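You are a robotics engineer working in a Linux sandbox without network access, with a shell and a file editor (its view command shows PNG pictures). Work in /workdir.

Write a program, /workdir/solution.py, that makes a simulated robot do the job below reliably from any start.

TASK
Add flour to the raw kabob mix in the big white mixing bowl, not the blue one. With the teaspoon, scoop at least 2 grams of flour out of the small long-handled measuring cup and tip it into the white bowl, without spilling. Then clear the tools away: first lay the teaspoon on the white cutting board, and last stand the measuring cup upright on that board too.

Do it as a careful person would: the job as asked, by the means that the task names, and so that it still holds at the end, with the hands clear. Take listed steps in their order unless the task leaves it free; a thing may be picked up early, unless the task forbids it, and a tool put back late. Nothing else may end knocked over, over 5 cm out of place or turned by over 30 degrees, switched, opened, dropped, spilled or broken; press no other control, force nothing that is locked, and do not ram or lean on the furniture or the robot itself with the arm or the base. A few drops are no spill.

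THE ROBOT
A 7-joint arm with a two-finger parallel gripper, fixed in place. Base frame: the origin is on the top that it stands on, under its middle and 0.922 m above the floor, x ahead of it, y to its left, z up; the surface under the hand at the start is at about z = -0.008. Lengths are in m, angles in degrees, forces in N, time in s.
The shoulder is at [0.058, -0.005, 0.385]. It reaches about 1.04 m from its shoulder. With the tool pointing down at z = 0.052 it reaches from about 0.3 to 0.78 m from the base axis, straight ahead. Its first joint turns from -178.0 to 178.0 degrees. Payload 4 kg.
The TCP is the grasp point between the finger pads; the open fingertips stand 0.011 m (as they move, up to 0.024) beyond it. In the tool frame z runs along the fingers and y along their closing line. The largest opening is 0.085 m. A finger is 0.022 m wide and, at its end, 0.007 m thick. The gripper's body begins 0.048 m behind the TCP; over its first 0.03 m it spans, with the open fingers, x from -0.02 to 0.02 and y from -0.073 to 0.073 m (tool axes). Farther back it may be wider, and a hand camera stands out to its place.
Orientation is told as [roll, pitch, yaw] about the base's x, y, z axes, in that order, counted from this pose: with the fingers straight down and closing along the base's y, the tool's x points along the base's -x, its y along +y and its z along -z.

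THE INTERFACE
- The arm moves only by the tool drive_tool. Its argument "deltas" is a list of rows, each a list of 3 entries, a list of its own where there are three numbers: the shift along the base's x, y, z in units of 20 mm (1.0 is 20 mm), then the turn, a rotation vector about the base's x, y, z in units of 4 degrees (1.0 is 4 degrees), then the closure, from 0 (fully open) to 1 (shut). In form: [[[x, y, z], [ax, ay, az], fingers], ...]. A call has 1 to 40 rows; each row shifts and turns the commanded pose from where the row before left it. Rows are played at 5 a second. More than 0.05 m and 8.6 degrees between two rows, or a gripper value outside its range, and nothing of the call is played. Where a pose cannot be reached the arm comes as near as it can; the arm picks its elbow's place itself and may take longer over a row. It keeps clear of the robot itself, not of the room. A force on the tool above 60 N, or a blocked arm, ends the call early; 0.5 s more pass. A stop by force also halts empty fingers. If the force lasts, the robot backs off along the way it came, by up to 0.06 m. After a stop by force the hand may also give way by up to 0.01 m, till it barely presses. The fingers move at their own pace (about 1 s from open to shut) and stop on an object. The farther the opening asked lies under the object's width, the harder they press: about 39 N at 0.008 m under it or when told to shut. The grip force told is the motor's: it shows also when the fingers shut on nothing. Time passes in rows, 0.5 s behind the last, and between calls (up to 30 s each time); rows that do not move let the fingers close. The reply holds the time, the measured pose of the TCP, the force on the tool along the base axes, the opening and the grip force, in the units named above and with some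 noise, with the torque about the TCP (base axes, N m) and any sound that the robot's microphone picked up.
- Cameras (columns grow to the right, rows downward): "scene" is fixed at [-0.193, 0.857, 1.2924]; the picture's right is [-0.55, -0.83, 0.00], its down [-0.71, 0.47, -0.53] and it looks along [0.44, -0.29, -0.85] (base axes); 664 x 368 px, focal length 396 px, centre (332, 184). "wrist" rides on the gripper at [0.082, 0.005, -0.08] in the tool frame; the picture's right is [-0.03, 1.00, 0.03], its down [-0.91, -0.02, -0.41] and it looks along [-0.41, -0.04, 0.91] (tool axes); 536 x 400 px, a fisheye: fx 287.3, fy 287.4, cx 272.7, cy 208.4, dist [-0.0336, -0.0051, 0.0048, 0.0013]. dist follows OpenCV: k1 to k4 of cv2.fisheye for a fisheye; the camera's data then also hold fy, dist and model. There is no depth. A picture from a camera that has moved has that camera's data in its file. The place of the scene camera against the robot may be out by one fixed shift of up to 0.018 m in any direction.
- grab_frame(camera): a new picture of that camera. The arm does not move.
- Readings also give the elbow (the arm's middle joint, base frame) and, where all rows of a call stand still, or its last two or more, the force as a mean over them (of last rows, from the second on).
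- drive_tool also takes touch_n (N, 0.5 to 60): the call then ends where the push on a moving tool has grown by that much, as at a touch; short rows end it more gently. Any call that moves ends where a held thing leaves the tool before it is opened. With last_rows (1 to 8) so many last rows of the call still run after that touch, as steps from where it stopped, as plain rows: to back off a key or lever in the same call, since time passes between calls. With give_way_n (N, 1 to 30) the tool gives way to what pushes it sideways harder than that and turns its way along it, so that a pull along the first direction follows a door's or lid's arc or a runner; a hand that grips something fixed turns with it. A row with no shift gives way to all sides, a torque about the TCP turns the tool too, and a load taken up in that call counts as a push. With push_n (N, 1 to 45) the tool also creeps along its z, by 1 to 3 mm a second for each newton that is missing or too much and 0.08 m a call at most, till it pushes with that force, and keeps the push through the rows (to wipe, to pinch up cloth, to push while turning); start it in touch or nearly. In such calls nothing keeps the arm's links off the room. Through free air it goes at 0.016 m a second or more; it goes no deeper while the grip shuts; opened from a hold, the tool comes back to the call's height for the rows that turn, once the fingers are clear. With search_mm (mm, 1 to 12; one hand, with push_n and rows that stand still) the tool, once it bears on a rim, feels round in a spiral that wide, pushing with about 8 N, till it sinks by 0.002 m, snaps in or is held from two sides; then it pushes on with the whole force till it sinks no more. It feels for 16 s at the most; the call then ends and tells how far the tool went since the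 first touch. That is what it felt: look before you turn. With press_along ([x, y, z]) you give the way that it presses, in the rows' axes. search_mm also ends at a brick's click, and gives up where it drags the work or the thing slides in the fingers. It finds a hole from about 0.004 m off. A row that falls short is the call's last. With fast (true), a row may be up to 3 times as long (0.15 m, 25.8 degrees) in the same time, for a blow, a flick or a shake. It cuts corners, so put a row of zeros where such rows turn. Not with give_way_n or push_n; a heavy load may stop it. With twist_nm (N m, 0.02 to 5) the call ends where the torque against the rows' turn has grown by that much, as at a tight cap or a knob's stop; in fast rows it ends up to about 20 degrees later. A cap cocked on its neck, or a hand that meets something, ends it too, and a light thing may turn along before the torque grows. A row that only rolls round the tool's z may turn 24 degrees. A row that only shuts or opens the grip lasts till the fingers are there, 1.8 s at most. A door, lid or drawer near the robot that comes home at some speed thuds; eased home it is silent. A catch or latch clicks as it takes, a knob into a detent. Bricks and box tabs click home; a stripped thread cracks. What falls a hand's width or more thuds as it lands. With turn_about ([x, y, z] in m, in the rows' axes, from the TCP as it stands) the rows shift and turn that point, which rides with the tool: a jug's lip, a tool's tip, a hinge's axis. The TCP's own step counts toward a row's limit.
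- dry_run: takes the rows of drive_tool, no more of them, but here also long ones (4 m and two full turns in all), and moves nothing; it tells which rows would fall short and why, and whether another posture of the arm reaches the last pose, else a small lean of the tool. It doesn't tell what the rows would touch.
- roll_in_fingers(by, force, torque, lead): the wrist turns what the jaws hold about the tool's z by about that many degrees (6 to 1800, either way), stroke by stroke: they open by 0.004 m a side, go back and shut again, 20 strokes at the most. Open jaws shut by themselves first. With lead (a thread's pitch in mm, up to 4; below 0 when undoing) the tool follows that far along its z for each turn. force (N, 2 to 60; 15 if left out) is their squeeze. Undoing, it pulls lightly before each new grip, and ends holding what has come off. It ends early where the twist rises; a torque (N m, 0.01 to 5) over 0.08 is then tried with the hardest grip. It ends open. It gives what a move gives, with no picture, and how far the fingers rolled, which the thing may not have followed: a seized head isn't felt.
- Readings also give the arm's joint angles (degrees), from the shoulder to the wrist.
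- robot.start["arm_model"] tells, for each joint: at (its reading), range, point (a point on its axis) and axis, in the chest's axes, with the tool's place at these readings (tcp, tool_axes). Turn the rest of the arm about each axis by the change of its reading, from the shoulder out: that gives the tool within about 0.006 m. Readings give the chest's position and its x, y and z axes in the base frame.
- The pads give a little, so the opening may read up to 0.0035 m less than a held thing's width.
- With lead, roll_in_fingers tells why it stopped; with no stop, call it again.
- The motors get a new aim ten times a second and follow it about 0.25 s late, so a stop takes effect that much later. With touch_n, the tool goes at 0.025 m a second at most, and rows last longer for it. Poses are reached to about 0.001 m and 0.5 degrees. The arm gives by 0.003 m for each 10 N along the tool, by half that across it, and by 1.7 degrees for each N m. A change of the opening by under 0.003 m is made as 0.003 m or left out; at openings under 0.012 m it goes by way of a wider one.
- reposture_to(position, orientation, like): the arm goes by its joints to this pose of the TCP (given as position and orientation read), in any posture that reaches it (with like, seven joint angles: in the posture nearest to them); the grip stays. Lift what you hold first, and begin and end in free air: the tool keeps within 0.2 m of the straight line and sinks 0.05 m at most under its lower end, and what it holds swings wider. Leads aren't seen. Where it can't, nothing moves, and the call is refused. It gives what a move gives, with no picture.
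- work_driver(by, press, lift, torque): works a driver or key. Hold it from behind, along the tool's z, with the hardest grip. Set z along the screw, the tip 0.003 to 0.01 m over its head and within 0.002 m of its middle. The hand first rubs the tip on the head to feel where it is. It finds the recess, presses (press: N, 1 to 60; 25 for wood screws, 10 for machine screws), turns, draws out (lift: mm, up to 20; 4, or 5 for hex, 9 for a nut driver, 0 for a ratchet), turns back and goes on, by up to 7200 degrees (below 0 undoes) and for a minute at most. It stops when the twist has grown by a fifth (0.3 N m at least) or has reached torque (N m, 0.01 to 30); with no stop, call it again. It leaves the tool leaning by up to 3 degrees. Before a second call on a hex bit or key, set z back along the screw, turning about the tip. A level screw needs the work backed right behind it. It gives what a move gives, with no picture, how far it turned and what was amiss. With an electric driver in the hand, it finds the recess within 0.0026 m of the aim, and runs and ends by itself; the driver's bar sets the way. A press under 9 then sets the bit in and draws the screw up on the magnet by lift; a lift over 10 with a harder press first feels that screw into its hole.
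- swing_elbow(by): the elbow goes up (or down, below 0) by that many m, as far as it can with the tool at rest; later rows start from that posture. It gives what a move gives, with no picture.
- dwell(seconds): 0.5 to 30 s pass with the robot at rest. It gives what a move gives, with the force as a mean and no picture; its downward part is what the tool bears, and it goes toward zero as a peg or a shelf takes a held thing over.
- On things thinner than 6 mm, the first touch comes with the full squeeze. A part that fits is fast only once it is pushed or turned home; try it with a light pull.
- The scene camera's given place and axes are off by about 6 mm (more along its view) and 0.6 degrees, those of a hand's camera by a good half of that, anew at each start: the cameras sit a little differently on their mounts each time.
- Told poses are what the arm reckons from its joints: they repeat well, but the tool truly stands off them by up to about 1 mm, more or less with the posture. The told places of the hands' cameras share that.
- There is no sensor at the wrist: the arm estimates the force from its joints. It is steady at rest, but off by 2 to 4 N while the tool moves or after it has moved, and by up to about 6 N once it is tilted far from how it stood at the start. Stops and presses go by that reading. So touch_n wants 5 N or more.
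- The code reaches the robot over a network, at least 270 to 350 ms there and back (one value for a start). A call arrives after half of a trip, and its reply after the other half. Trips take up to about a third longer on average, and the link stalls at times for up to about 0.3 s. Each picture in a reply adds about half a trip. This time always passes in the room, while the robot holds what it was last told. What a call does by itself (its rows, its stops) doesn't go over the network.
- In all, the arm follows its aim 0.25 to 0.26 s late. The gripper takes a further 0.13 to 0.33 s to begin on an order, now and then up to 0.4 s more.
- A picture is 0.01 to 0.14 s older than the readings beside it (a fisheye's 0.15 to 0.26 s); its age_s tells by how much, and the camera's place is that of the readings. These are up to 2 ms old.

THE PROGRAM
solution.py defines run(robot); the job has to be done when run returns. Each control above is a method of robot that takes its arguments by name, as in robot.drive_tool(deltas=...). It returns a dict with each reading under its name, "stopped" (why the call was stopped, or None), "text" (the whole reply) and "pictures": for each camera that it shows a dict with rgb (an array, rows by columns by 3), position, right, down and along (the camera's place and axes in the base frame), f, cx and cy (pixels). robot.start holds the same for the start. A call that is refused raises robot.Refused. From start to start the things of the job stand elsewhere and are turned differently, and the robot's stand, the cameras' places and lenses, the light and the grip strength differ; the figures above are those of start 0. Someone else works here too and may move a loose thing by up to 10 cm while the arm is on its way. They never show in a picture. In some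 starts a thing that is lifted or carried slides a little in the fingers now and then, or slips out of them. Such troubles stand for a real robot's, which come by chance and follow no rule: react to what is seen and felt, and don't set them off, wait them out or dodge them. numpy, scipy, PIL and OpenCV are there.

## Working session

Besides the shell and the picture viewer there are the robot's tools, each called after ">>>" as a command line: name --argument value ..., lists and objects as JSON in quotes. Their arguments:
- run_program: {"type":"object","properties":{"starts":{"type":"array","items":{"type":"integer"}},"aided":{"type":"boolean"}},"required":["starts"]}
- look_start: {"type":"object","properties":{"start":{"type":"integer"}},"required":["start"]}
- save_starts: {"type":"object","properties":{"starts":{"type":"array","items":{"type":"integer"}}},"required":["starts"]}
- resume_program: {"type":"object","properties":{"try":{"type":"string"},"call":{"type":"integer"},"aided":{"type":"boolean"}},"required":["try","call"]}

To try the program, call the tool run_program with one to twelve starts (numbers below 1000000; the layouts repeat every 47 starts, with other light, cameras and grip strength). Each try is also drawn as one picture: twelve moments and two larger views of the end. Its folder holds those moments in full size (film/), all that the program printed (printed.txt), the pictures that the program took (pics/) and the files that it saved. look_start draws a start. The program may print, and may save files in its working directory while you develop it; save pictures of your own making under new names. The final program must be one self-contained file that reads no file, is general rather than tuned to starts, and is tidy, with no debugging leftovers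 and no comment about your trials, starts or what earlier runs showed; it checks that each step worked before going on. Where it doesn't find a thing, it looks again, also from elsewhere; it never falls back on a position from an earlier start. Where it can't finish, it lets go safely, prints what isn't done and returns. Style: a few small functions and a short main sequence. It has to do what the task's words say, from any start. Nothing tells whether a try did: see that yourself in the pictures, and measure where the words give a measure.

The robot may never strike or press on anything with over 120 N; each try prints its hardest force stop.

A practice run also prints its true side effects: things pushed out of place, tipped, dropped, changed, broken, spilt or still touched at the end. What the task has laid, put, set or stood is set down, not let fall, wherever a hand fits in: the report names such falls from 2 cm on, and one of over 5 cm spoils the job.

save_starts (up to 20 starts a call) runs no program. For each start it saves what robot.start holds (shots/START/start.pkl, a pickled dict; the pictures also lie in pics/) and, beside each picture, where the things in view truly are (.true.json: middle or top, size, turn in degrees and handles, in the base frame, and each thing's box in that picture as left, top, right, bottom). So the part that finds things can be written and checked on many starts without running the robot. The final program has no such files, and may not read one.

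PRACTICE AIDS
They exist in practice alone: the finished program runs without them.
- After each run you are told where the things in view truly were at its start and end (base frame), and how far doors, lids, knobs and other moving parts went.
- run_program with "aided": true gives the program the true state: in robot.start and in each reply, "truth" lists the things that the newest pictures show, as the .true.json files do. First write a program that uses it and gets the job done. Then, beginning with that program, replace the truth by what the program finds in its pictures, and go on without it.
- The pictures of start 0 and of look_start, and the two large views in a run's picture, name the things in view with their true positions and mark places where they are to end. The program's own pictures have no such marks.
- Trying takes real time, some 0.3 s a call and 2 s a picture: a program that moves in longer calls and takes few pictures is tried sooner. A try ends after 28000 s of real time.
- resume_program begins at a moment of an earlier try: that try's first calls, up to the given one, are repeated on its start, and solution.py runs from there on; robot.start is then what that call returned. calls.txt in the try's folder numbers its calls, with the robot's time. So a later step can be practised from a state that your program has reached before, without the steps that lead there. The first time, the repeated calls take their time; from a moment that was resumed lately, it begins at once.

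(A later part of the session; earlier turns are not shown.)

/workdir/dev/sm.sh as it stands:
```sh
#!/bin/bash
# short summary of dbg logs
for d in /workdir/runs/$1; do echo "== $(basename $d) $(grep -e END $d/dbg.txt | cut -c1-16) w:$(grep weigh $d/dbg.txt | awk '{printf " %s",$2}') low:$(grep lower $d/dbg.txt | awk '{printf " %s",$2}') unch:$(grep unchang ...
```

```bash
cd /workdir && sed -n 1,260p dev/p4.py
```

```text
# ---------------------------------------------------------------- the job

LEAST_GRAMS, ENOUGH_GRAMS, AMPLE_GRAMS = 2.0, 2.9, 3.5
ON_EDGE = 0.004  # The fingers shut farther than this on a spoon that has rolled onto its side.
BOARD_TOP = frame(z=0.011)
APPROACH = frame(z=np.array([0.06, 0]))
# Where the counter is looked at (board axes), from how far, and with what turn, lean and tilt of the camera.
SURVEY = [(0.05, -0.03, 0.42, -15, -10, 0), (0.36, -0.04, 0.33, 45, 0, 22), (0.42, -0.22, 0.33, 25, 15, -22),
          (0.50, -0.02, 0.33, -10, -25, 0), (0.45, -0.16, 0.33, -45, 0, 22), (0.75, -0.10, 0.42, -60, -10, -10)]
# The same for a thing that has left its place, counted from there.
SECOND_LOOK = [(0, 0.07, 0.34, 30, 0, 15), (0, 0, 0.34, 0, -25, 0), (0, -0.07, 0.34, -30, 0, -15)]
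# The spoon's tip through the cup: mm ahead of the cup's axis, mm over its foot, and the spoon's pitch.
SCOOP = np.array([[-3, 62, 58], [-4, 25, 60], [-3, 4, 60], [10, 4, 49], [23, 4, 39], [26, 15, 30], [28, 30, 17],
                  [28, 48, 2], [20, 66, -5]])


class Thing:
    """A thing's outline, the headings and the blur at which to look for it, and how it was last seen to lie."""

    def __init__(self, name, shape, headings, blur):
        self.name, self.shape, self.headings, self.blur = name, shape, headings, blur
        self.at, self.size, self.roll, self.contrast, self.lost = None, 1.0, 0.0, 1.0, True

    @property
    def pitch(self):
        return -np.degrees(np.arcsin(self.at[2, 0]))

    @property
    def leans(self):
        return abs(self.pitch) > 5

    def points(self):
        return apply(self.at, np.concatenate(self.shape) * self.size)

    def footprints(self, places):
        return apply(places, np.concatenate(self.shape)[::3] * [1, 1, 0])


def spoon_grips(lean, roll=0, heading=0):
    """Hand frames, in the spoon's axes, that pinch the handle with the fingertips' rear corners on the counter."""
    return frame(-0.009, 0, 0, heading, 0, roll) @ frame(-0.011, pitch=-lean) @ frame(0.011, 0, 0.0235)


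class Job:
    def __init__(self, robot):
        self.robot, self.arm = robot, Arm(robot)
        self.spoon = Thing("teaspoon", SPOON, range(0, 360, 3), 0.75)
        self.cup = Thing("measuring cup", CUP, range(0, 360, 3), 1.0)
        self.bowl = Thing("white bowl", BOWL, [0], 2.5)
        self.arm.obstacles = [self.cup, self.bowl]
        self.eye, = apply(inv(self.arm.hand), [robot.start["pictures"]["wrist"]["position"]])
        self.mount, self.board = np.eye(4), None
        self.held = self.hold = self.taken_from = None
        self.grams, self.spoon_is_full, self.furrows = 0.0, False, []

    # Looking

    def snap(self, load_hidden=True):
        view = View(self.robot.grab_frame(camera="wrist")["pictures"]["wrist"], self.mount, self.arm.outline())
        if self.held:
            self.held.at = self.arm.hand @ inv(self.hold)
            if load_hidden:
                view.hide(self.held.points(), 0.006)
        return view

    def look_at(self, place, distance, turn, lean=0, tilt=0):
        """A view of the place, from as near to that side as the hand can get."""
        turns, leans, tilts = choices(range(-120, 121, 15), range(-30, 31, 5), range(-30, 31, 10))
        hands = (frame(*place[:3, 3], self.arm.outward(place), lean + leans, tilt + tilts)
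                 @ frame(0, 0, distance, turn + turns, -12) @ frame(*-self.eye))
        with suppress(Trouble):
            self.arm.travel(hands[self.arm.best(hands, abs(turns) * 0.0002 + np.hypot(leans, tilts) * 0.001), 0])
        return self.snap()

    def scan(self):
        return [self.look_at(self.arm.counter @ frame(x, y), *how) for x, y, *how in SURVEY]

    def survey(self):
        """Finds the board, learns the counter's height and the camera's mount, and looks for the things beside the board."""
        for swing in (0, 20, -40):
            if swing:
                self.arm.drive(frame(heading=swing) @ self.arm.aim)
            scene = View(self.robot.grab_frame(camera="scene")["pictures"]["scene"])
            board = find_board([scene, self.snap()] if swing else [scene], (frame(), (-1.2, 1.2), (-1.2, 1.2)), range(0, 180, 2))
            if board is not None:
                break
        else:
            raise Trouble("the cutting board is not to be seen")
        self.arm.counter = board
        views = self.scan()
        self.mount, height = calibrate(views, grid(board, (0.24, 0.7), (-0.4, 0.15), 0.001))
        for view in views:
            view.camera = view.told @ self.mount
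        closer = find_board(views[:1], (board @ frame(z=height) @ BOARD_TOP, (-0.4, 0.4), (-0.4, 0.4)), range(-10, 11))
        self.arm.counter = board @ frame(z=height) if closer is None else closer @ inv(BOARD_TOP)
        for thing in (self.bowl, self.cup, self.spoon):
            self.spot(thing, views)

    def candidates(self, thing, views, within):
        """Likely frames on the counter and, for a thing that has left its place, on bare board, within that distance."""
        zone = self.arm.counter, (0.22, 0.9 if thing is self.bowl else 0.75), (-0.42, 0.16)
        frames = search(views, thing.shape, zone, thing.headings, thing.blur)
        if thing.at is None:
            return frames[:4]
        groups = [frames]
        if self.board:
            frames = search(views, thing.shape, (self.board.top, (-0.2, 0.2), (-0.16, 0.12)), thing.headings, thing.blur)
            groups.append(frames[self.board.depth(self.board.bare, frames[:, :3, 3]) > 0.006])
        return [at for frames in groups for at in frames[norm(frames[:, :2, 3] - thing.at[:2, 3], axis=1) < within][:4]]

    def spoon_is_over_cup(self):
        spoon, cup = self.spoon.at, self.cup.at
        return spoon is not None and cup is not None and norm((inv(cup) @ spoon @ frame(0.05))[:2, 3]) < 0.06

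    def spot(self, thing, views, within=np.inf):
        """Whether the views show the thing anywhere, and a spoon that was lost over the cup also on its rim."""
        spread = np.array([0.002, 0.002, 0, 2 * (thing is not self.bowl), 0, 0, 0.012]) * max(thing.blur, 1)
        found = [fit(views, thing.shape, at, 1.0, spread, thing.blur) for at in self.candidates(thing, views, within)]
        if thing is self.spoon and self.spoon_is_over_cup():
            found += fits_on_rim(views, self.cup.at, bearing(thing.at[:, 0]), thing.size)
        for score, at, size in sorted(found, key=lambda result: -result[0]):
            if score > 0.2 and not (thing is self.bowl and is_blue(views, apply(at, np.concatenate(BOWL)))):
                thing.at, thing.size, thing.lost = at, size, False
                return True
        return False

    def seek(self, thing):
        """Looks from three sides of the thing's last place, then all over. If it has not moved, it counts as hard to see."""
        thing.lost, last = True, thing.at
        if last is not None:
            place = frame(*last[:2, 3], self.arm.counter[2, 3], self.arm.outward(last))
            views = [self.look_at(place @ frame(x, y), *how) for x, y, *how in SECOND_LOOK]
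            if self.spot(thing, views, within=0.15) and norm(thing.at[:3, 3] - last[:3, 3]) < 0.004:
                thing.contrast *= 0.7
        if thing.lost and not self.spot(thing, self.scan()):
            raise Trouble(f"the {thing.name} is not to be seen")

    def check(self, thing, view):
        """Whether the thing is seen about where it is thought to be. If so, its frame is made more exact."""
        if thing is self.bowl:
            shape, spread, least = BOWL, [0.01, 0.01, 0, 0, 0, 0, 0], 0.22
        elif thing is self.cup:
            shape, spread, least = [np.concatenate(CUP[side::2]) for side in (0, 1)], [0.004, 0.004, 0, 3, 0, 0, 0], 0.22
        elif thing.leans:
            shape, spread, least = HANDLE, [0.003, 0.003, 0, 2, 0, 0, 0], 0.11
        else:
            shape, spread, least = SPOON, [0.003, 0.003, 0, 2, 0, 10, 0.015], 0.14
        score, at, size = fit([view], shape, thing.at, thing.size, spread, max(thing.blur, 1))
        if score < least * thing.contrast:
            return False
        thing.at = frame(*at[:3, 3], bearing(at[:, 0]), thing.pitch) @ frame(y=-0.008 * at[2, 1])
        thing.size, thing.roll = size, np.degrees(at[2, 1])
        return True

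    def insist(self, thing):
        thing.lost = not self.check(thing, self.snap())
        if thing.lost:
            raise Trouble(f"the {thing.name} is not where it was")

    def check_hold(self, view):
        """Whether the spoon is seen about where the fingers are thought to hold it. If so, the hold is made more exact."""
        self.check_gap()
        score, at, _ = fit([view], [np.concatenate(HEAD)], self.spoon.at, self.spoon.size, [0.007, 0.001, 0.0007, 1, 1.2, 2, 0], 1)
        if score > 0.17:
            self.spoon.at, self.hold = at, inv(at) @ self.arm.hand
        return score > 0.17

    def see_board(self):
        top = self.arm.counter @ BOARD_TOP
        self.board = Board(top, [self.look_at(top @ frame(x, -0.07), 0.34, -15) for x in (-0.08, 0.1)])

    # Taking and putting down

    def check_gap(self):
        if self.arm.is_empty:
            raise Trouble("the fingers are empty")

    def reach_for(self, thing, grip):
        """Brings the open hand over the thing, looks again, and returns the hand frame for the grip."""
        self.arm.travel(APPROACH[0] @ thing.at @ grip)
        self.insist(thing)
        return thing.at @ grip

    def lift(self, thing):
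        """Shuts the fingers on the thing, if it is still between them, and lifts it."""
        self.insist(thing)
        self.arm.grip(0)
        if self.arm.is_empty:
            thing.at, thing.lost = None, True
            raise Trouble(f"the fingers shut on no {thing.name}")
        hold = inv(thing.at) @ self.arm.hand
        self.held, self.hold, self.taken_from = thing, hold @ frame(y=inv(hold)[1, 3]), thing.at
        self.arm.obstacles = [other for other in (self.cup, self.bowl) if other is not thing]
        self.arm.drive(APPROACH[0] @ self.arm.aim, shift=0.008)
        self.check_gap()

    def carry(self, hand):
        """Takes the load to the hand frame in a low arc that stays over the counter or, if none is free, up and across."""
        arm, direct = self.arm, self.arm.between(self.arm.aim, hand, 16, by_wrist=False)
        out, up = choices(np.arange(0, 0.13, 0.02), np.arange(0, 0.13, 0.03))
        bulge, swing = np.sin(np.linspace(0, np.pi, 17)), np.radians(arm.outward(direct))
        ways = (frame(out * bulge * np.cos(swing), out * bulge * np.sin(swing), up * bulge) @ direct)[:, 1:]
        load = self.held.footprints(ways @ inv(self.hold))
        free = (arm.room(ways).min(1) > 0) & (clearance(load, arm.obstacles).min((1, 2)) > 0.01) & (arm.strain(ways) < 10)
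        cost = np.ravel(up + 0.3 * out) - 3 * np.minimum(arm.footing(load.mean(2)).min(1), 0.04)
        if free.any():
            arm.drive(*ways[free][np.argmin(cost[free])], shift=0.025)
        else:
            arm.travel(hand)
        self.check_gap()

    def free_places(self, thing):
        """Frames for the thing on the counter beside the board, with costs that favour the near and roomy ones."""
        x, y, heading = choices(np.arange(0.27, 0.62, 0.03), np.arange(-0.3, 0.1, 0.03), range(0, 360, 15))
        places = self.arm.counter @ frame(x, y, 0, heading)
        points = thing.footprints(places[:, 0])
        others = clearance(points, [self.cup if thing is self.spoon else self.spoon]) - 0.015
        bowl, stand = norm(points - self.bowl.at[:3, 3], axis=-1) - 0.14, norm(points, axis=-1) - 0.24
        board = apply(inv(self.arm.counter), points)[..., 0] - 0.23
        clear = np.min([others, bowl, stand, board, self.arm.footing(points) / 3], (0, 2))
        cost = 0.03 * norm(places[:, 0, :3, 3] - thing.at[:3, 3], axis=1) - 2 * np.minimum(clear, 0.025)
        return places[clear > 0], cost[clear > 0]

    def let_go(self):
        """Opens the fingers a little, draws them straight up if they are low, and opens them wide."""
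        self.arm.grip(self.arm.gap + 0.014)
        self.held, self.spoon_is_full, self.arm.obstacles = None, False, [self.cup, self.bowl]
        self.arm.drive(frame(z=np.clip(0.11 - self.arm.height, 0, 0.06)) @ self.arm.aim, shift=0.012)
        self.arm.grip(OPEN)

    def put_down(self, place, on_board=False):
        """Sets the held thing down by feel, draws the fingers up and sees that it stays there."""
        thing, hand = self.held, place @ self.hold
        self.carry(APPROACH[0] @ hand)
        if on_board and not self.board.is_unchanged(self.snap()):
            self.board = None
            raise Trouble("the board is not as it was")
        self.arm.lower(hand)
        thing.at = place
        self.let_go()
        if not self.check(thing, self.snap()):
            self.seek(thing)
        if norm(thing.at[:3, 3] - place[:3, 3]) > 0.025:
            raise Trouble(f"the {thing.name} did not stay where it was put")

    def level_spoon(self, grip):
        """Presses lightly on the flat end of the handle, so that a spoon that lies rolled comes to lie level."""
        press = self.spoon.at @ frame(-0.04, 0, 0.004) @ grip
        if abs(self.spoon.roll) > 6 and self.arm.room(press) > 0 and self.arm.footing(self.spoon.points()).min() > 0:
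            self.arm.grip(0.003)
            self.arm.drive(frame(z=0.014) @ press, shift=0.012)
            self.arm.lower(press)
            self.arm.opening = 0.05
            self.arm.drive(frame(z=0.03) @ press, APPROACH[0] @ self.spoon.at @ grip, shift=0.016)
            self.insist(self.spoon)

    def take_spoon(self):
        """Takes the spoon from behind with a leaning hand or, where the arm cannot do that, in any way."""
        lean, roll, heading = choices(range(4, 41, 4), (0, -4, 4, -10, 10), (0, 180))
        grips = frame(z=-0.007 * self.spoon.leans) @ spoon_grips(lean, roll, heading)
```

```bash
cd /workdir && sed -n '261,$p' dev/p4.py
```

```text
        awkward = (lean < 24) | (abs(roll) > 4) | (heading > 0)
        cost = 0.2 * awkward + 0.001 * abs(lean - np.where(awkward, 16, 32)) + 0.003 * abs(roll)
        grip = grips[self.arm.best(APPROACH @ self.spoon.at @ grips, cost), 0]
        self.reach_for(self.spoon, grip)
        self.level_spoon(grip)
        self.arm.grip(0.024)
        self.arm.drive(frame(z=0.018) @ self.spoon.at @ grip, shift=0.012)
        if self.spoon.leans:
            self.arm.creep(self.spoon.at @ grip)
        elif self.arm.lower(self.spoon.at @ grip) > 0.005:
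            raise Trouble("the fingers came down on something")
        self.arm.drive(frame(z=0.0007) @ self.arm.aim)
        self.lift(self.spoon)
        if self.spoon.leans:
            self.empty_spoon()

    def empty_spoon(self):
        """Tips back into the cup what a spoon that leaned on it has brought along."""
        turn, = choices(range(-60, 61, 15))
        share, pitch = np.linspace(0, 1, 12), self.spoon.pitch
        ways = frame(*self.cup.at[:3, 3] + 0.06 * UP, bearing(self.spoon.at[:, 0]) + share * turn, pitch + share * (78 - pitch)) @ self.tip()
        self.arm.drive(*ways[self.arm.best(ways, abs(turn) * 0.0002)], shift=0.01, turn=4)

    def spoon_is_well_held(self):
        """Whether the fingers hold the handle from behind, at the right place and by its edges."""
        off = self.hold @ inv(spoon_grips(32))
        return (abs(off[:3, 3]) < [0.012, 0.005, 0.005]).all() and abs(off[:3, :3] - np.eye(3)).max() < 0.25 and self.arm.gap > ON_EDGE

    def turn_spoon(self):
        """Lays the held spoon on a clear part of the counter, so that it lies face up and can be taken from behind."""
        if self.arm.gap < ON_EDGE:
            self.hold, self.spoon.roll = frame(roll=-30 * np.sign(self.spoon.roll)) @ self.hold, 0
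        places, cost = self.free_places(self.spoon)
        ways = np.concatenate([APPROACH @ places @ self.hold, APPROACH @ places @ spoon_grips(32)], 1)
        self.put_down(places[self.arm.best(ways, cost), 0])

    def plan_cup(self, grips, places, cost, on_board):
        """The grip and the place that cost little, keep the hand upright and leave room round the fingers."""
        place, grip = np.indices((len(places), len(grips))).reshape(2, -1)
        hands = places[place] @ grips[grip]
        cost = 0.05 * norm(hands[:, 0, :2, 2], axis=1) + cost[place]
        if on_board:
            fingers = apply(hands[:, 0], [[0, 0.042, -0.01], [0, -0.042, -0.01]])
            cost -= 2 * np.minimum(self.board.depth(self.board.open, fingers).min(1), 0.018)
        best = self.arm.best(hands if self.held else np.concatenate([self.cup.at @ grips[grip], hands], 1), cost)
        return grips[grip[best], 0], places[place[best], 0]

    def move_cup(self, places, cost, on_board=False):
        """Takes the cup round its body and stands it in the best of the places."""
        if not self.held:
            side, heading, lean = choices((0, 180), (0, -22, 22, -45, 45), range(-24, 25, 6))
            grip, _ = self.plan_cup(frame(0, 0, 0.028, side + heading, lean), places, cost, on_board)
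            hand = self.reach_for(self.cup, grip)
            self.arm.creep(frame(z=0.04) @ hand, hand)
            self.lift(self.cup)
        _, place = self.plan_cup(self.hold[None, None], places, cost, on_board)
        self.put_down(place, on_board)

    # Spooning

    def tip(self):
        """The hand's frame in the axes of the spoon's tip."""
        return frame(-0.07 * self.spoon.size, 0, -0.011) @ self.hold

    def scoop(self):
        """Draws the spoon through the flour and lifts it out level. Returns False if the spoon sits too badly for that."""
        arm = self.arm
        turn, roll, swing = choices(range(-140, 141, 10), (0, 8, 16, 24), (0, 25))
        x, z, pitch = (np.interp(np.linspace(0, 8, 33), range(9), column) for column in SCOOP.T)
        steep, side = np.clip(pitch / 35, 0, 1), np.sign(turn)
        tips = (frame(heading=arm.outward(self.cup.at) + turn - side * swing * (1 - steep))
                @ frame(x * self.cup.size / 1000, 0, z / 1000, 0, pitch) @ frame(z=-0.003, roll=-side * roll * steep) @ frame(z=0.003))
        cost = roll * 0.0015 + swing * 0.0002 + sum(np.maximum(50 - abs(turn - furrow), 0) * 0.0004 for furrow in self.furrows)
        best = arm.best(frame(*self.cup.at[:3, 3]) @ tips[:, ::4] @ self.tip(), cost, per_strain=0.001)
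        arm.travel(frame(*self.cup.at[:3, 3]) @ tips[best, 0] @ self.tip())
        if not (self.check_hold(self.snap(load_hidden=False)) and self.spoon_is_well_held()):
            return False
        self.insist(self.cup)
        self.furrows.append(turn[best])
        hands = frame(*self.cup.at[:3, 3]) @ tips[best] @ self.tip()
        arm.creep(*hands[:5])
        arm.drive(*hands[5:], shift=0.005, turn=2.5)
        return True

    def way_to_pour(self):
        """Hand frames that carry the level spoon over the bowl, and those that then tip it."""
        arm, out = self.arm, self.arm.outward(self.bowl.at)
        turn, roll, swing, short = choices(range(-140, 141, 20), range(-60, 61, 30), range(-80, 81, 40), (0, 0.03, -0.03))
        share = np.linspace(0, 1, 9)
        height = np.interp(share, [0, 0.25, 0.6, 1], [0.165, 0.15, 0.105, 0.095])
        pour = (frame(*self.bowl.at[:3, 3], out)
                @ frame(-short, 0, height, turn + swing * share, share * (83 - roll ** 2 / 225) - 5, roll * share) @ self.tip())
        raised = frame(z=pour[0, 0, 2, 3] - arm.aim[2, 3]) @ arm.aim
        carry = arm.between(raised, pour[:, 0], 6)[:, 1:]
        cost = abs(roll) * 0.0002 + abs(swing) * 0.0001 + abs(short) * 0.3 + abs(arm.polar(pour[:, :1])[3] - arm.polar(raised)[3]) * 0.0001
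        pour = pour[arm.best(np.concatenate([carry, pour], 1), cost, per_strain=0.001)]
        return [raised, pour[0]], pour

    def pour(self):
        """Carries the flour to the bowl, tips it in and counts what has left the spoon there."""
        carry, pour = self.way_to_pour()
        self.arm.drive(*carry, shift=0.014, turn=4)
        view, aimed_at = self.snap(load_hidden=False), self.bowl.at
        self.check_hold(view)
        if not self.check(self.bowl, view):
            self.arm.drive(self.arm.aloft(self.arm.aim), shift=0.014)
            self.spot(self.bowl, [view, self.snap()])
            raise Trouble("the white bowl is not where it was")
        if norm(self.bowl.at[:3, 3] - aimed_at[:3, 3]) < 0.012:
            full = self.heap_colours(view)
            self.arm.drive(*pour[1:], shift=0.012, turn=5)
            self.arm.drive(*[frame(z=0.015) @ pour[-1], pour[-1]] * 3, *pour[::-1])
            self.check_gap()
            self.grams += weigh(full, self.heap_colours(self.snap()))
            self.spoon_is_full = False

    def heap_colours(self, view):
        return view.colours(grid(self.spoon.at @ frame(z=0.016), (0.015, 0.08), (-0.018, 0.018), 0.0005))[0]

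    # The steps

    def make_room(self):
        """Stands the cup elsewhere if it is too near the arm, or too far from it, to scoop from."""
        if self.held or not 0.35 < self.arm.distance(self.cup.at) < 0.8:
            places, cost = self.free_places(self.cup)
            distance = self.arm.distance(places[:, 0])
            handy = (0.375 < distance) & (distance < 0.7)
            self.move_cup(places[handy], cost[handy])

    def add_flour(self):
        for _ in range(16):
            if not self.held:
                self.take_spoon()
            elif self.spoon_is_full:
                self.pour()
            elif self.grams >= (AMPLE_GRAMS if self.spoon_is_well_held() else ENOUGH_GRAMS):
                break
            elif self.spoon_is_well_held() and self.scoop():
                self.spoon_is_full = True
            else:
                self.turn_spoon()
        if self.grams < LEAST_GRAMS or self.spoon_is_full:
            raise Trouble("the spoon brings up too little")

    def lay_spoon(self):
        """Lays the spoon on bare board, toward the far end, which leaves the near end to the cup."""
        if not self.held:
            self.take_spoon()
        x, y, heading = choices(np.arange(-0.18, 0.14, 0.01), np.arange(-0.14, 0, 0.01), range(0, 360, 10))
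        places = self.board.top @ frame(x, y, 0, heading)
        with_fingers = np.r_[np.concatenate(SPOON)[::4], [[-0.015, 0.02, 0], [-0.015, -0.02, 0]]]
        clear = self.board.depth(self.board.bare, apply(places[:, 0], with_fingers)).min(1)
        cost = 0.1 * x[:, 0] - 3 * np.minimum(clear, 0.022)
        places, cost = places[clear > 0], cost[clear > 0]
        self.put_down(places[self.arm.best(APPROACH @ places @ self.hold, cost), 0], on_board=True)
        self.board = None

    def stand_cup(self):
        x, y, heading = choices(np.arange(-0.14, 0.14, 0.02), np.arange(-0.14, -0.06, 0.006), range(0, 360, 15))
        places = self.board.top @ frame(x, y, 0, heading)
        foot_and_handle = apply(places[:, 0], [[0, 0, 0], [0.06, 0, 0], [0.095, 0, 0]])
        clear = (self.board.depth(self.board.bare, foot_and_handle) - [0.03, 0.005, 0]).min(1)
        self.move_cup(places[clear > 0], -3 * np.minimum(clear[clear > 0], 0.018), on_board=True)

    def get_ready(self, things):
        """Frees the hand unless it holds something, and looks for those of the things whose place is not known."""
        if self.held:
            self.arm.grip(0)
            self.held.at, self.held.lost = self.arm.hand @ inv(self.hold), self.arm.is_empty
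        if not self.held or self.held.lost:
            self.let_go()
        for thing in things:
            if thing.lost:
                self.seek(thing)
        if not self.board:
            self.see_board()

    def attempt(self, step, *things):
        """Does a step that needs the things, anew after each trouble. Returns whether it worked in the end."""
        for _ in range(10):
            try:
                if things:
                    self.get_ready(things)
                step()
                return True
            except Trouble as trouble:
                print("Trouble:", trouble)
        self.withdraw()
        return False

    def withdraw(self):
        """Puts back what is still held, or else sets it down right below, and lifts the hand clear."""
        with suppress(Trouble):
            if self.held:
                self.put_down(self.taken_from)
        with suppress(Trouble):
            if self.held and self.arm.drive(frame(z=-self.arm.height) @ self.arm.aim, shift=0.005, touch_n=7):
                self.let_go()
            if self.arm.counter is not None:
                self.arm.rise()


def run(robot):
    job = Job(robot)
    if not job.attempt(job.survey):
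        print("Not done: the whole job")
        return
    job.attempt(job.make_room, job.bowl, job.cup, job.spoon)
    if not job.attempt(job.add_flour, job.bowl, job.cup, job.spoon):
        print("Not done: adding the flour")
    if not job.attempt(job.lay_spoon, job.spoon):
        print("Not done: laying the teaspoon on the board")
    if not job.attempt(job.stand_cup, job.cup):
        print("Not done: standing the cup on the board")
    job.withdraw()
```

>>> run_program --starts '[27,74,168,31,32,33,34,35,16,19]'

```text
start 27: the program ran to its end; ended at 493 s after 245 calls; force stops 0; side effects: none; picture: runs/030_start27/film.png
truly, at the start (base frame, m): teaspoon middle [0.294, 0.398, 0.002], turned 147.0 degrees; measuring cup of flour middle [0.13, 0.268, 0.017], turned 157.0 degrees; mixing bowl middle [0.357, 0.028, 0.051], turned 12.0 degrees; cutting board middle [0.252, 0.727, 0.001], turned -84.0 degrees; piece of red onion middle [0.34, 0.545, 0.014], turned 16.0 degrees; bamboo skewer middle [0.213, 0.525, 0.009], turned 4.0 degrees; piece of red onion middle [0.4, 0.554, 0.014], turned -4.0 degrees; bamboo skewer middle [0.215, 0.532, 0.009], turned 5.0 degrees; bamboo skewer middle [0.209, 0.538, 0.009], turned 6.0 degrees; bamboo skewer middle [0.211, 0.546, 0.009], turned 7.0 degrees; tomato wedge middle [0.328, 0.597, 0.02], turned -116.0 degrees; bamboo skewer middle [0.213, 0.553, 0.009], turned 8.0 degrees; tomato wedge middle [0.273, 0.598, 0.02], turned 76.0 degrees; tomato wedge middle [0.366, 0.597, 0.02], turned -109.0 degrees; piece of green pepper middle [0.266, 0.621, 0.019], turned -148.0 degrees; piece of green pepper middle [0.313, 0.647, 0.022], turned -117.0 degrees
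truly, at the end (base frame, m): teaspoon middle [0.137, 0.821, 0.014], turned 95.0 degrees; measuring cup of flour middle [0.146, 0.662, 0.028], turned -98.0 degrees; mixing bowl middle [0.357, 0.028, 0.051], turned 12.0 degrees; cutting board middle [0.252, 0.727, 0.001], turned -84.0 degrees; piece of green pepper middle [0.219, 0.683, 0.015], turned -84.0 degrees; short zucchini piece middle [0.217, 0.744, 0.019], turned 149.0 degrees; piece of green pepper middle [0.248, 0.708, 0.019], turned -118.0 degrees; piece of green pepper middle [0.228, 0.629, 0.018], turned -145.0 degrees; piece of green pepper middle [0.264, 0.739, 0.027], turned -131.0 degrees; piece of green pepper middle [0.269, 0.7, 0.015], turned -59.0 degrees; piece of green pepper middle [0.271, 0.666, 0.015], turned -109.0 degrees; piece of green pepper middle [0.235, 0.784, 0.015], turned -92.0 degrees; piece of green pepper middle [0.281, 0.738, 0.021], turned -170.0 degrees; piece of green pepper middle [0.266, 0.621, 0.019], turned -148.0 degrees; piece of green pepper middle [0.28, 0.765, 0.018], turned -156.0 degrees; tomato wedge middle [0.273, 0.598, 0.02], turned 76.0 degrees

start 74: the program ran to its end; ended at 505 s after 252 calls; force stops 0; side effects: none; picture: runs/030_start74/film.png
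truly, at the start (base frame, m): teaspoon middle [0.294, 0.398, 0.002], turned 147.0 degrees; measuring cup of flour middle [0.13, 0.268, 0.017], turned 157.0 degrees; mixing bowl middle [0.357, 0.028, 0.051], turned 12.0 degrees; cutting board middle [0.252, 0.727, 0.001], turned -84.0 degrees; bamboo skewer middle [0.213, 0.525, 0.009], turned 4.0 degrees; bamboo skewer middle [0.215, 0.532, 0.009], turned 5.0 degrees; bamboo skewer middle [0.209, 0.538, 0.009], turned 6.0 degrees; bamboo skewer middle [0.211, 0.546, 0.009], turned 7.0 degrees; bamboo skewer middle [0.213, 0.553, 0.009], turned 8.0 degrees; piece of red onion middle [0.34, 0.545, 0.014], turned 16.0 degrees; tomato wedge middle [0.273, 0.598, 0.02], turned 76.0 degrees; piece of green pepper middle [0.228, 0.629, 0.018], turned -145.0 degrees; piece of green pepper middle [0.266, 0.621, 0.019], turned -148.0 degrees; tomato wedge middle [0.328, 0.597, 0.02], turned -116.0 degrees; piece of red onion middle [0.4, 0.554, 0.014], turned -4.0 degrees; tomato wedge middle [0.366, 0.597, 0.02], turned -109.0 degrees
truly, at the end (base frame, m): teaspoon middle [0.139, 0.815, 0.014], turned 97.0 degrees; measuring cup of flour middle [0.145, 0.646, 0.028], turned -99.0 degrees; mixing bowl middle [0.357, 0.028, 0.051], turned 12.0 degrees; cutting board middle [0.252, 0.727, 0.001], turned -84.0 degrees; piece of green pepper middle [0.219, 0.683, 0.015], turned -84.0 degrees; short zucchini piece middle [0.217, 0.744, 0.019], turned 149.0 degrees; piece of green pepper middle [0.228, 0.629, 0.018], turned -145.0 degrees; piece of green pepper middle [0.248, 0.708, 0.019], turned -118.0 degrees; piece of green pepper middle [0.264, 0.739, 0.027], turned -131.0 degrees; piece of green pepper middle [0.269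, 0.7, 0.015], turned -59.0 degrees; piece of green pepper middle [0.271, 0.666, 0.015], turned -109.0 degrees; piece of green pepper middle [0.266, 0.621, 0.019], turned -148.0 degrees; piece of green pepper middle [0.281, 0.738, 0.021], turned -170.0 degrees; piece of green pepper middle [0.235, 0.784, 0.015], turned -92.0 degrees; tomato wedge middle [0.273, 0.598, 0.02], turned 76.0 degrees; bamboo skewer middle [0.213, 0.553, 0.009], turned 8.0 degrees

start 168: the program ran to its end; ended at 621 s after 302 calls; force stops 0; side effects: none; picture: runs/030_start168/film.png
truly, at the start (base frame, m): teaspoon middle [0.294, 0.398, 0.002], turned 147.0 degrees; measuring cup of flour middle [0.13, 0.268, 0.017], turned 157.0 degrees; mixing bowl middle [0.357, 0.028, 0.051], turned 12.0 degrees; cutting board middle [0.252, 0.727, 0.001], turned -84.0 degrees; raw kabob mix middle [0.357, 0.028, 0.021]; framed landscape print middle [0.645, 0.064, 0.139], turned -152.0 degrees; small easel middle [0.663, 0.031, 0.13], turned -152.0 degrees; potted orchid middle [0.181, -0.222, 0.49], turned -67.0 degrees
truly, at the end (base frame, m): teaspoon middle [0.139, 0.804, 0.014], turned 94.0 degrees; measuring cup of flour middle [0.156, 0.646, 0.028], turned -85.0 degrees; mixing bowl middle [0.357, 0.028, 0.051], turned 12.0 degrees; cutting board middle [0.252, 0.727, 0.001], turned -84.0 degrees; piece of green pepper middle [0.219, 0.683, 0.015], turned -84.0 degrees; piece of green pepper middle [0.228, 0.629, 0.018], turned -145.0 degrees; short zucchini piece middle [0.217, 0.744, 0.019], turned 149.0 degrees; piece of green pepper middle [0.248, 0.709, 0.019], turned -118.0 degrees; piece of green pepper middle [0.264, 0.739, 0.027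], turned -131.0 degrees; piece of green pepper middle [0.269, 0.7, 0.015], turned -59.0 degrees; piece of green pepper middle [0.271, 0.666, 0.015], turned -109.0 degrees; piece of green pepper middle [0.266, 0.621, 0.019], turned -148.0 degrees; piece of green pepper middle [0.281, 0.738, 0.021], turned -170.0 degrees; piece of green pepper middle [0.235, 0.784, 0.015], turned -92.0 degrees; tomato wedge middle [0.273, 0.598, 0.02], turned 76.0 degrees; piece of green pepper middle [0.28, 0.765, 0.018], turned -156.0 degrees

start 31: the program ran to its end; ended at 399 s after 148 calls; force stops 0; side effects: none; picture: runs/030_start31/film.png
truly, at the start (base frame, m): teaspoon middle [0.384, 0.314, 0.006], turned 123.0 degrees; measuring cup of flour middle [0.497, 0.402, 0.021], turned 58.0 degrees; mixing bowl middle [0.588, 0.156, 0.057], turned 158.0 degrees; cutting board middle [0.245, 0.78, 0.005], turned -40.0 degrees; bamboo skewer middle [0.347, 0.604, 0.013], turned 50.0 degrees; bamboo skewer middle [0.36, 0.597, 0.013], turned 48.0 degrees; bamboo skewer middle [0.343, 0.611, 0.013], turned 51.0 degrees; bamboo skewer middle [0.356, 0.604, 0.013], turned 49.0 degrees; bamboo skewer middle [0.34, 0.618, 0.013], turned 52.0 degrees; piece of green pepper middle [0.296, 0.688, 0.022], turned -102.0 degrees; piece of green pepper middle [0.251, 0.723, 0.02], turned -42.0 degrees; tomato wedge middle [0.354, 0.698, 0.025], turned 120.0 degrees; piece of green pepper middle [0.332, 0.711, 0.023], turned -105.0 degrees; piece of green pepper middle [0.303, 0.748, 0.019], turned -65.0 degrees; piece of green pepper middle [0.255, 0.764, 0.024], turned -76.0 degrees; short zucchini piece middle [0.205, 0.767, 0.023], turned -168.0 degrees
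truly, at the end (base frame, m): teaspoon middle [0.07, 0.758, 0.018], turned 139.0 degrees; measuring cup of flour middle [0.5, 0.404, 0.021], turned 70.0 degrees; mixing bowl middle [0.588, 0.156, 0.057], turned 158.0 degrees; cutting board middle [0.245, 0.78, 0.005], turned -40.0 degrees; raw kabob mix middle [0.588, 0.155, 0.025]; bamboo skewer middle [0.36, 0.597, 0.013], turned 48.0 degrees; bamboo skewer middle [0.356, 0.604, 0.013], turned 49.0 degrees; bamboo skewer middle [0.347, 0.604, 0.013], turned 50.0 degrees; bamboo skewer middle [0.343, 0.611, 0.013], turned 51.0 degrees; bamboo skewer middle [0.34, 0.618, 0.013], turned 52.0 degrees; piece of red onion middle [0.445, 0.708, 0.019], turned 60.0 degrees; tomato wedge middle [0.354, 0.698, 0.025], turned 120.0 degrees; piece of green pepper middle [0.296, 0.688, 0.022], turned -102.0 degrees; piece of green pepper middle [0.332, 0.711, 0.023], turned -105.0 degrees; tomato wedge middle [0.398, 0.739, 0.025], turned -72.0 degrees; piece of red onion middle [0.486, 0.761, 0.019], turned 40.0 degrees

start 32: the program ran to its end; ended at 269 s after 97 calls; force stops 0; side effects: none; picture: runs/030_start32/film.png
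truly, at the start (base frame, m): teaspoon middle [0.463, 0.322, 0.005], turned 114.0 degrees; measuring cup of flour middle [0.593, 0.351, 0.02], turned 130.0 degrees; mixing bowl middle [0.639, 0.066, 0.055], turned 24.0 degrees; cutting board middle [0.375, 0.768, 0.003], turned -48.0 degrees; bamboo skewer middle [0.447, 0.585, 0.01], turned 42.0 degrees; bamboo skewer middle [0.444, 0.592, 0.01], turned 43.0 degrees; bamboo skewer middle [0.458, 0.577, 0.01], turned 40.0 degrees; bamboo skewer middle [0.442, 0.6, 0.01], turned 44.0 degrees; bamboo skewer middle [0.456, 0.584, 0.01], turned 41.0 degrees; piece of green pepper middle [0.41, 0.673, 0.02], turned -110.0 degrees
truly, at the end (base frame, m): teaspoon middle [0.21, 0.775, 0.016], turned 111.0 degrees; measuring cup of flour middle [0.31, 0.658, 0.031], turned 132.0 degrees; mixing bowl middle [0.639, 0.066, 0.055], turned 24.0 degrees; cutting board middle [0.375, 0.768, 0.003], turned -48.0 degrees; piece of green pepper middle [0.41, 0.673, 0.02], turned -110.0 degrees; piece of green pepper middle [0.372, 0.713, 0.017], turned -51.0 degrees; bamboo skewer middle [0.442, 0.6, 0.01], turned 44.0 degrees; piece of green pepper middle [0.381, 0.752, 0.022], turned -84.0 degrees; short zucchini piece middle [0.334, 0.761, 0.021], turned -176.0 degrees; piece of green pepper middle [0.448, 0.69, 0.02], turned -113.0 degrees; bamboo skewer middle [0.444, 0.592, 0.01], turned 43.0 degrees; bamboo skewer middle [0.447, 0.585, 0.01], turned 42.0 degrees; piece of green pepper middle [0.427, 0.73, 0.017], turned -73.0 degrees; bamboo skewer middle [0.456, 0.584, 0.01], turned 41.0 degrees; tomato wedge middle [0.468, 0.675, 0.023], turned 112.0 degrees; bamboo skewer middle [0.458, 0.577, 0.01], turned 40.0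 degrees

start 33: the program ran to its end; ended at 621 s after 256 calls; force stops 0; side effects: none; picture: runs/030_start33/film.png
truly, at the start (base frame, m): teaspoon middle [0.467, 0.517, 0.003], turned 48.0 degrees; measuring cup of flour middle [0.615, 0.577, 0.018], turned 59.0 degrees; mixing bowl middle [0.761, 0.344, 0.053], turned -167.0 degrees; cutting board middle [0.244, 0.801, 0.001], turned -39.0 degrees; pastry brush middle [0.473, 0.006, 0.001], turned 109.0 degrees; pillar candle middle [0.782, -0.051, 0.373], turned 2.0 degrees; potted orchid middle [0.874, 0.083, 0.505], turned -57.0 degrees; bowl of cilantro chutney middle [0.507, -0.189, 0.025], turned -39.0 degrees
truly, at the end (base frame, m): teaspoon middle [0.093, 0.763, 0.014], turned 121.0 degrees; measuring cup of flour middle [0.169, 0.723, 0.029], turned 121.0 degrees; mixing bowl middle [0.761, 0.344, 0.053], turned -167.0 degrees; cutting board middle [0.244, 0.801, 0.001], turned -39.0 degrees; short zucchini piece middle [0.206, 0.786, 0.02], turned -166.0 degrees; piece of green pepper middle [0.25, 0.746, 0.016], turned -41.0 degrees; piece of green pepper middle [0.254, 0.786, 0.02], turned -74.0 degrees; piece of green pepper middle [0.293, 0.714, 0.018], turned -100.0 degrees; piece of green pepper middle [0.244, 0.821, 0.026], turned -85.0 degrees; piece of green pepper middle [0.275, 0.796, 0.016], turned -14.0 degrees; piece of green pepper middle [0.193, 0.829, 0.015], turned -45.0 degrees; piece of green pepper middle [0.3, 0.773, 0.015], turned -63.0 degrees; piece of green pepper middle [0.328, 0.738, 0.019], turned -102.0 degrees; piece of green pepper middle [0.26, 0.832, 0.021], turned -124.0 degrees; piece of green pepper middle [0.239,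 0.85, 0.018], turned -111.0 degrees; bamboo skewer middle [0.335, 0.649, 0.009], turned 53.0 degrees

start 34: the program ran to its end; ended at 317 s after 111 calls; force stops 0; side effects: none; picture: runs/030_start34/film.png
truly, at the start (base frame, m): teaspoon middle [0.46, 0.415, 0.004], turned -112.0 degrees; measuring cup of flour middle [0.54, 0.31, 0.019], turned 88.0 degrees; mixing bowl middle [0.751, 0.078, 0.053], turned 160.0 degrees; cutting board middle [0.326, 0.714, 0.003], turned -46.0 degrees
truly, at the end (base frame, m): teaspoon middle [0.17, 0.712, 0.015], turned 141.0 degrees; measuring cup of flour middle [0.307, 0.586, 0.03], turned 117.0 degrees; mixing bowl middle [0.751, 0.078, 0.053], turned 160.0 degrees; cutting board middle [0.326, 0.714, 0.003], turned -46.0 degrees; piece of green pepper middle [0.364, 0.623, 0.02], turned -108.0 degrees; bamboo skewer middle [0.397, 0.554, 0.01], turned 45.0 degrees; bamboo skewer middle [0.4, 0.547, 0.01], turned 44.0 degrees; bamboo skewer middle [0.403, 0.541, 0.01], turned 44.0 degrees; bamboo skewer middle [0.411, 0.54, 0.01], turned 43.0 degrees; bamboo skewer middle [0.414, 0.533, 0.01], turned 42.0 degrees; piece of green pepper middle [0.326, 0.661, 0.017], turned -49.0 degrees; piece of green pepper middle [0.4, 0.641, 0.02], turned -111.0 degrees; tomato wedge middle [0.419, 0.627, 0.022], turned 114.0 degrees; piece of green pepper middle [0.378, 0.679, 0.017], turned -72.0 degrees; piece of green pepper middle [0.333, 0.698, 0.021], turned -81.0 degrees; short zucchini piece middle [0.288, 0.706, 0.021], turned -174.0 degrees

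start 35: the program ran to its end; ended at 267 s after 94 calls; force stops 0; side effects: none; picture: runs/030_start35/film.png
truly, at the start (base frame, m): teaspoon middle [0.479, 0.293, 0.002], turned 91.0 degrees; measuring cup of flour middle [0.655, 0.385, 0.017], turned 54.0 degrees; mixing bowl middle [0.754, 0.06, 0.053], turned -13.0 degrees; cutting board middle [0.37, 0.742, 0.0], turned -47.0 degrees; bamboo skewer middle [0.461, 0.551, 0.008], turned 41.0 degrees; bamboo skewer middle [0.449, 0.56, 0.008], turned 43.0 degrees; bamboo skewer middle [0.458, 0.558, 0.008], turned 42.0 degrees; bamboo skewer middle [0.447, 0.567, 0.008], turned 44.0 degrees; bamboo skewer middle [0.444, 0.574, 0.008], turned 45.0 degrees; piece of green pepper middle [0.409, 0.647, 0.017], turned -109.0 degrees; tomato wedge middle [0.467, 0.649, 0.02], turned 113.0 degrees; piece of green pepper middle [0.447, 0.664, 0.018], turned -112.0 degrees; piece of green pepper middle [0.37, 0.686, 0.015], turned -50.0 degrees; piece of green pepper middle [0.423, 0.704, 0.015], turned -73.0 degrees; piece of red onion middle [0.555, 0.648, 0.014], turned 53.0 degrees; tomato wedge middle [0.514, 0.683, 0.02], turned -79.0 degrees
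truly, at the end (base frame, m): teaspoon middle [0.207, 0.742, 0.013], turned 134.0 degrees; measuring cup of flour middle [0.323, 0.625, 0.029], turned -47.0 degrees; mixing bowl middle [0.754, 0.06, 0.053], turned -13.0 degrees; cutting board middle [0.37, 0.742, 0.0], turned -47.0 degrees; short zucchini piece middle [0.33, 0.735, 0.019], turned -175.0 degrees; piece of green pepper middle [0.37, 0.686, 0.015], turned -50.0 degrees; piece of green pepper middle [0.378, 0.725, 0.02], turned -83.0 degrees; piece of green pepper middle [0.409, 0.647, 0.017], turned -109.0 degrees; piece of green pepper middle [0.373, 0.76, 0.026], turned -96.0 degrees; piece of green pepper middle [0.401, 0.731, 0.015], turned -23.0 degrees; piece of green pepper middle [0.322, 0.78, 0.014], turned -54.0 degrees; piece of green pepper middle [0.423, 0.704, 0.015], turned -73.0 degrees; piece of green pepper middle [0.388, 0.77, 0.021], turned -134.0 degrees; piece of green pepper middle [0.447, 0.664, 0.018], turned -112.0 degrees; piece of green pepper middle [0.371, 0.792, 0.017], turned -120.0 degrees; tomato wedge middle [0.467, 0.649, 0.02], turned 113.0 degrees

start 16: the program ran to its end; ended at 402 s after 153 calls; force stops 0; side effects: none; picture: runs/030_start16/film.png
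truly, at the start (base frame, m): teaspoon middle [0.483, 0.486, 0.005], turned 35.0 degrees; measuring cup of flour middle [0.63, 0.473, 0.021], turned -7.0 degrees; mixing bowl middle [0.824, 0.296, 0.057], turned 71.0 degrees; cutting board middle [0.273, 0.796, 0.004], turned -42.0 degrees; pillar candle middle [0.759, -0.092, 0.376], turned -49.0 degrees; pastry brush middle [0.447, -0.035, 0.004], turned 146.0 degrees; bowl of cilantro chutney middle [0.486, -0.226, 0.028], turned -42.0 degrees; potted orchid middle [0.865, -0.027, 0.518], turned 0.0 degrees; oil dish middle [0.393, -0.308, 0.02], turned -42.0 degrees
truly, at the end (base frame, m): teaspoon middle [0.126, 0.778, 0.017], turned 128.0 degrees; measuring cup of flour middle [0.236, 0.674, 0.032], turned -42.0 degrees; mixing bowl middle [0.824, 0.296, 0.057], turned 71.0 degrees; cutting board middle [0.273, 0.796, 0.004], turned -42.0 degrees; piece of green pepper middle [0.277, 0.742, 0.018], turned -44.0 degrees; short zucchini piece middle [0.234, 0.784, 0.023], turned -169.0 degrees; piece of green pepper middle [0.318, 0.707, 0.021], turned -103.0 degrees; piece of green pepper middle [0.281, 0.781, 0.023], turned -76.0 degrees; piece of green pepper middle [0.271, 0.815, 0.03], turned -86.0 degrees; piece of green pepper middle [0.302, 0.79, 0.019], turned -17.0 degrees; piece of green pepper middle [0.327, 0.765, 0.018], turned -67.0 degrees; piece of green pepper middle [0.354, 0.728, 0.022], turned -106.0 degrees; piece of green pepper middle [0.219, 0.828, 0.018], turned -49.0 degrees; piece of green pepper middle [0.288, 0.826, 0.025], turned -128.0 degrees; bamboo skewer middle [0.358, 0.639, 0.011], turned 50.0 degrees; bamboo skewer middle [0.361, 0.632, 0.011], turned 49.0 degrees

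start 19: the program ran to its end; ended at 325 s after 119 calls; force stops 0; side effects: none; picture: runs/030_start19/film.png
truly, at the start (base frame, m): teaspoon middle [0.548, 0.542, 0.006], turned -93.0 degrees; measuring cup of flour middle [0.594, 0.43, 0.021], turned -142.0 degrees; mixing bowl middle [0.772, 0.228, 0.056], turned 26.0 degrees; cutting board middle [0.291, 0.751, 0.004], turned -42.0 degrees; bamboo skewer middle [0.384, 0.578, 0.012], turned 48.0 degrees; bamboo skewer middle [0.381, 0.585, 0.012], turned 49.0 degrees; bamboo skewer middle [0.378, 0.592, 0.012], turned 50.0 degrees; bamboo skewer middle [0.397, 0.571, 0.012], turned 46.0 degrees; bamboo skewer middle [0.393, 0.578, 0.012], turned 47.0 degrees; piece of green pepper middle [0.337, 0.661, 0.02], turned -103.0 degrees; piece of green pepper middle [0.295, 0.696, 0.018], turned -44.0 degrees; short zucchini piece middle [0.252, 0.74, 0.022], turned -170.0 degrees; piece of green pepper middle [0.373, 0.681, 0.021], turned -105.0 degrees; tomato wedge middle [0.394, 0.668, 0.023], turned 118.0 degrees; piece of green pepper middle [0.301, 0.735, 0.023], turned -78.0 degrees; piece of green pepper middle [0.346, 0.719, 0.018], turned -67.0 degrees
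truly, at the end (base frame, m): teaspoon middle [0.132, 0.744, 0.017], turned 127.0 degrees; measuring cup of flour middle [0.269, 0.624, 0.032], turned -42.0 degrees; mixing bowl middle [0.772, 0.228, 0.056], turned 26.0 degrees; cutting board middle [0.291, 0.751, 0.004], turned -42.0 degrees; piece of green pepper middle [0.295, 0.696, 0.018], turned -44.0 degrees; short zucchini piece middle [0.252, 0.74, 0.022], turned -170.0 degrees; piece of green pepper middle [0.337, 0.661, 0.02], turned -103.0 degrees; piece of green pepper middle [0.301, 0.735, 0.023], turned -78.0 degrees; piece of green pepper middle [0.292, 0.771, 0.029], turned -89.0 degrees; piece of green pepper middle [0.322, 0.743, 0.018], turned -17.0 degrees; piece of green pepper middle [0.346, 0.719, 0.018], turned -67.0 degrees; piece of green pepper middle [0.373, 0.681, 0.021], turned -105.0 degrees; piece of green pepper middle [0.241, 0.784, 0.017], turned -49.0 degrees; piece of green pepper middle [0.308, 0.781, 0.023], turned -125.0 degrees; bamboo skewer middle [0.378, 0.592, 0.012], turned 50.0 degrees; tomato wedge middle [0.394, 0.668, 0.023], turned 118.0 degrees
```

```bash
cd /workdir; for d in runs/030*; do echo "== $d"; sort $d/printed.txt | uniq -c; done; dev/sm.sh '030_start31'
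```

```text
== runs/030_start16
== runs/030_start168
== runs/030_start19
== runs/030_start27
== runs/030_start31
== runs/030_start32
== runs/030_start33
== runs/030_start34
== runs/030_start35
== runs/030_start74
== 030_start31 END 398.7 3.7883 w: 1.78 1.04 0.98 low: 0.3 0.5 0.5 0.8 -0.2 unch: 0.99 0.49 z: -0.0014 {}
   #34 stand_cup/move_cup/put_down Trouble: the board is not as it was
   #36 get_ready/see_board/look_at Trouble: the hand has no room
   #36 get_ready/see_board/look_at Trouble: the hand has no room
   #36 get_ready/see_board/look_at Trouble: the hand has no room
   #36 get_ready/see_board/look_at Trouble: the hand has no room
   #36 get_ready/see_board/look_at Trouble: the hand has no room
   #36 get_ready/see_board/look_at Trouble: the hand has no room
   #36 get_ready/see_board/look_at Trouble: the hand has no room
   #36 get_ready/see_board/look_at Trouble: the hand has no room
   #36 get_ready/see_board/look_at Trouble: the hand has no room
   #37 attempt/withdraw/put_down Not done: standing the cup on the board
```

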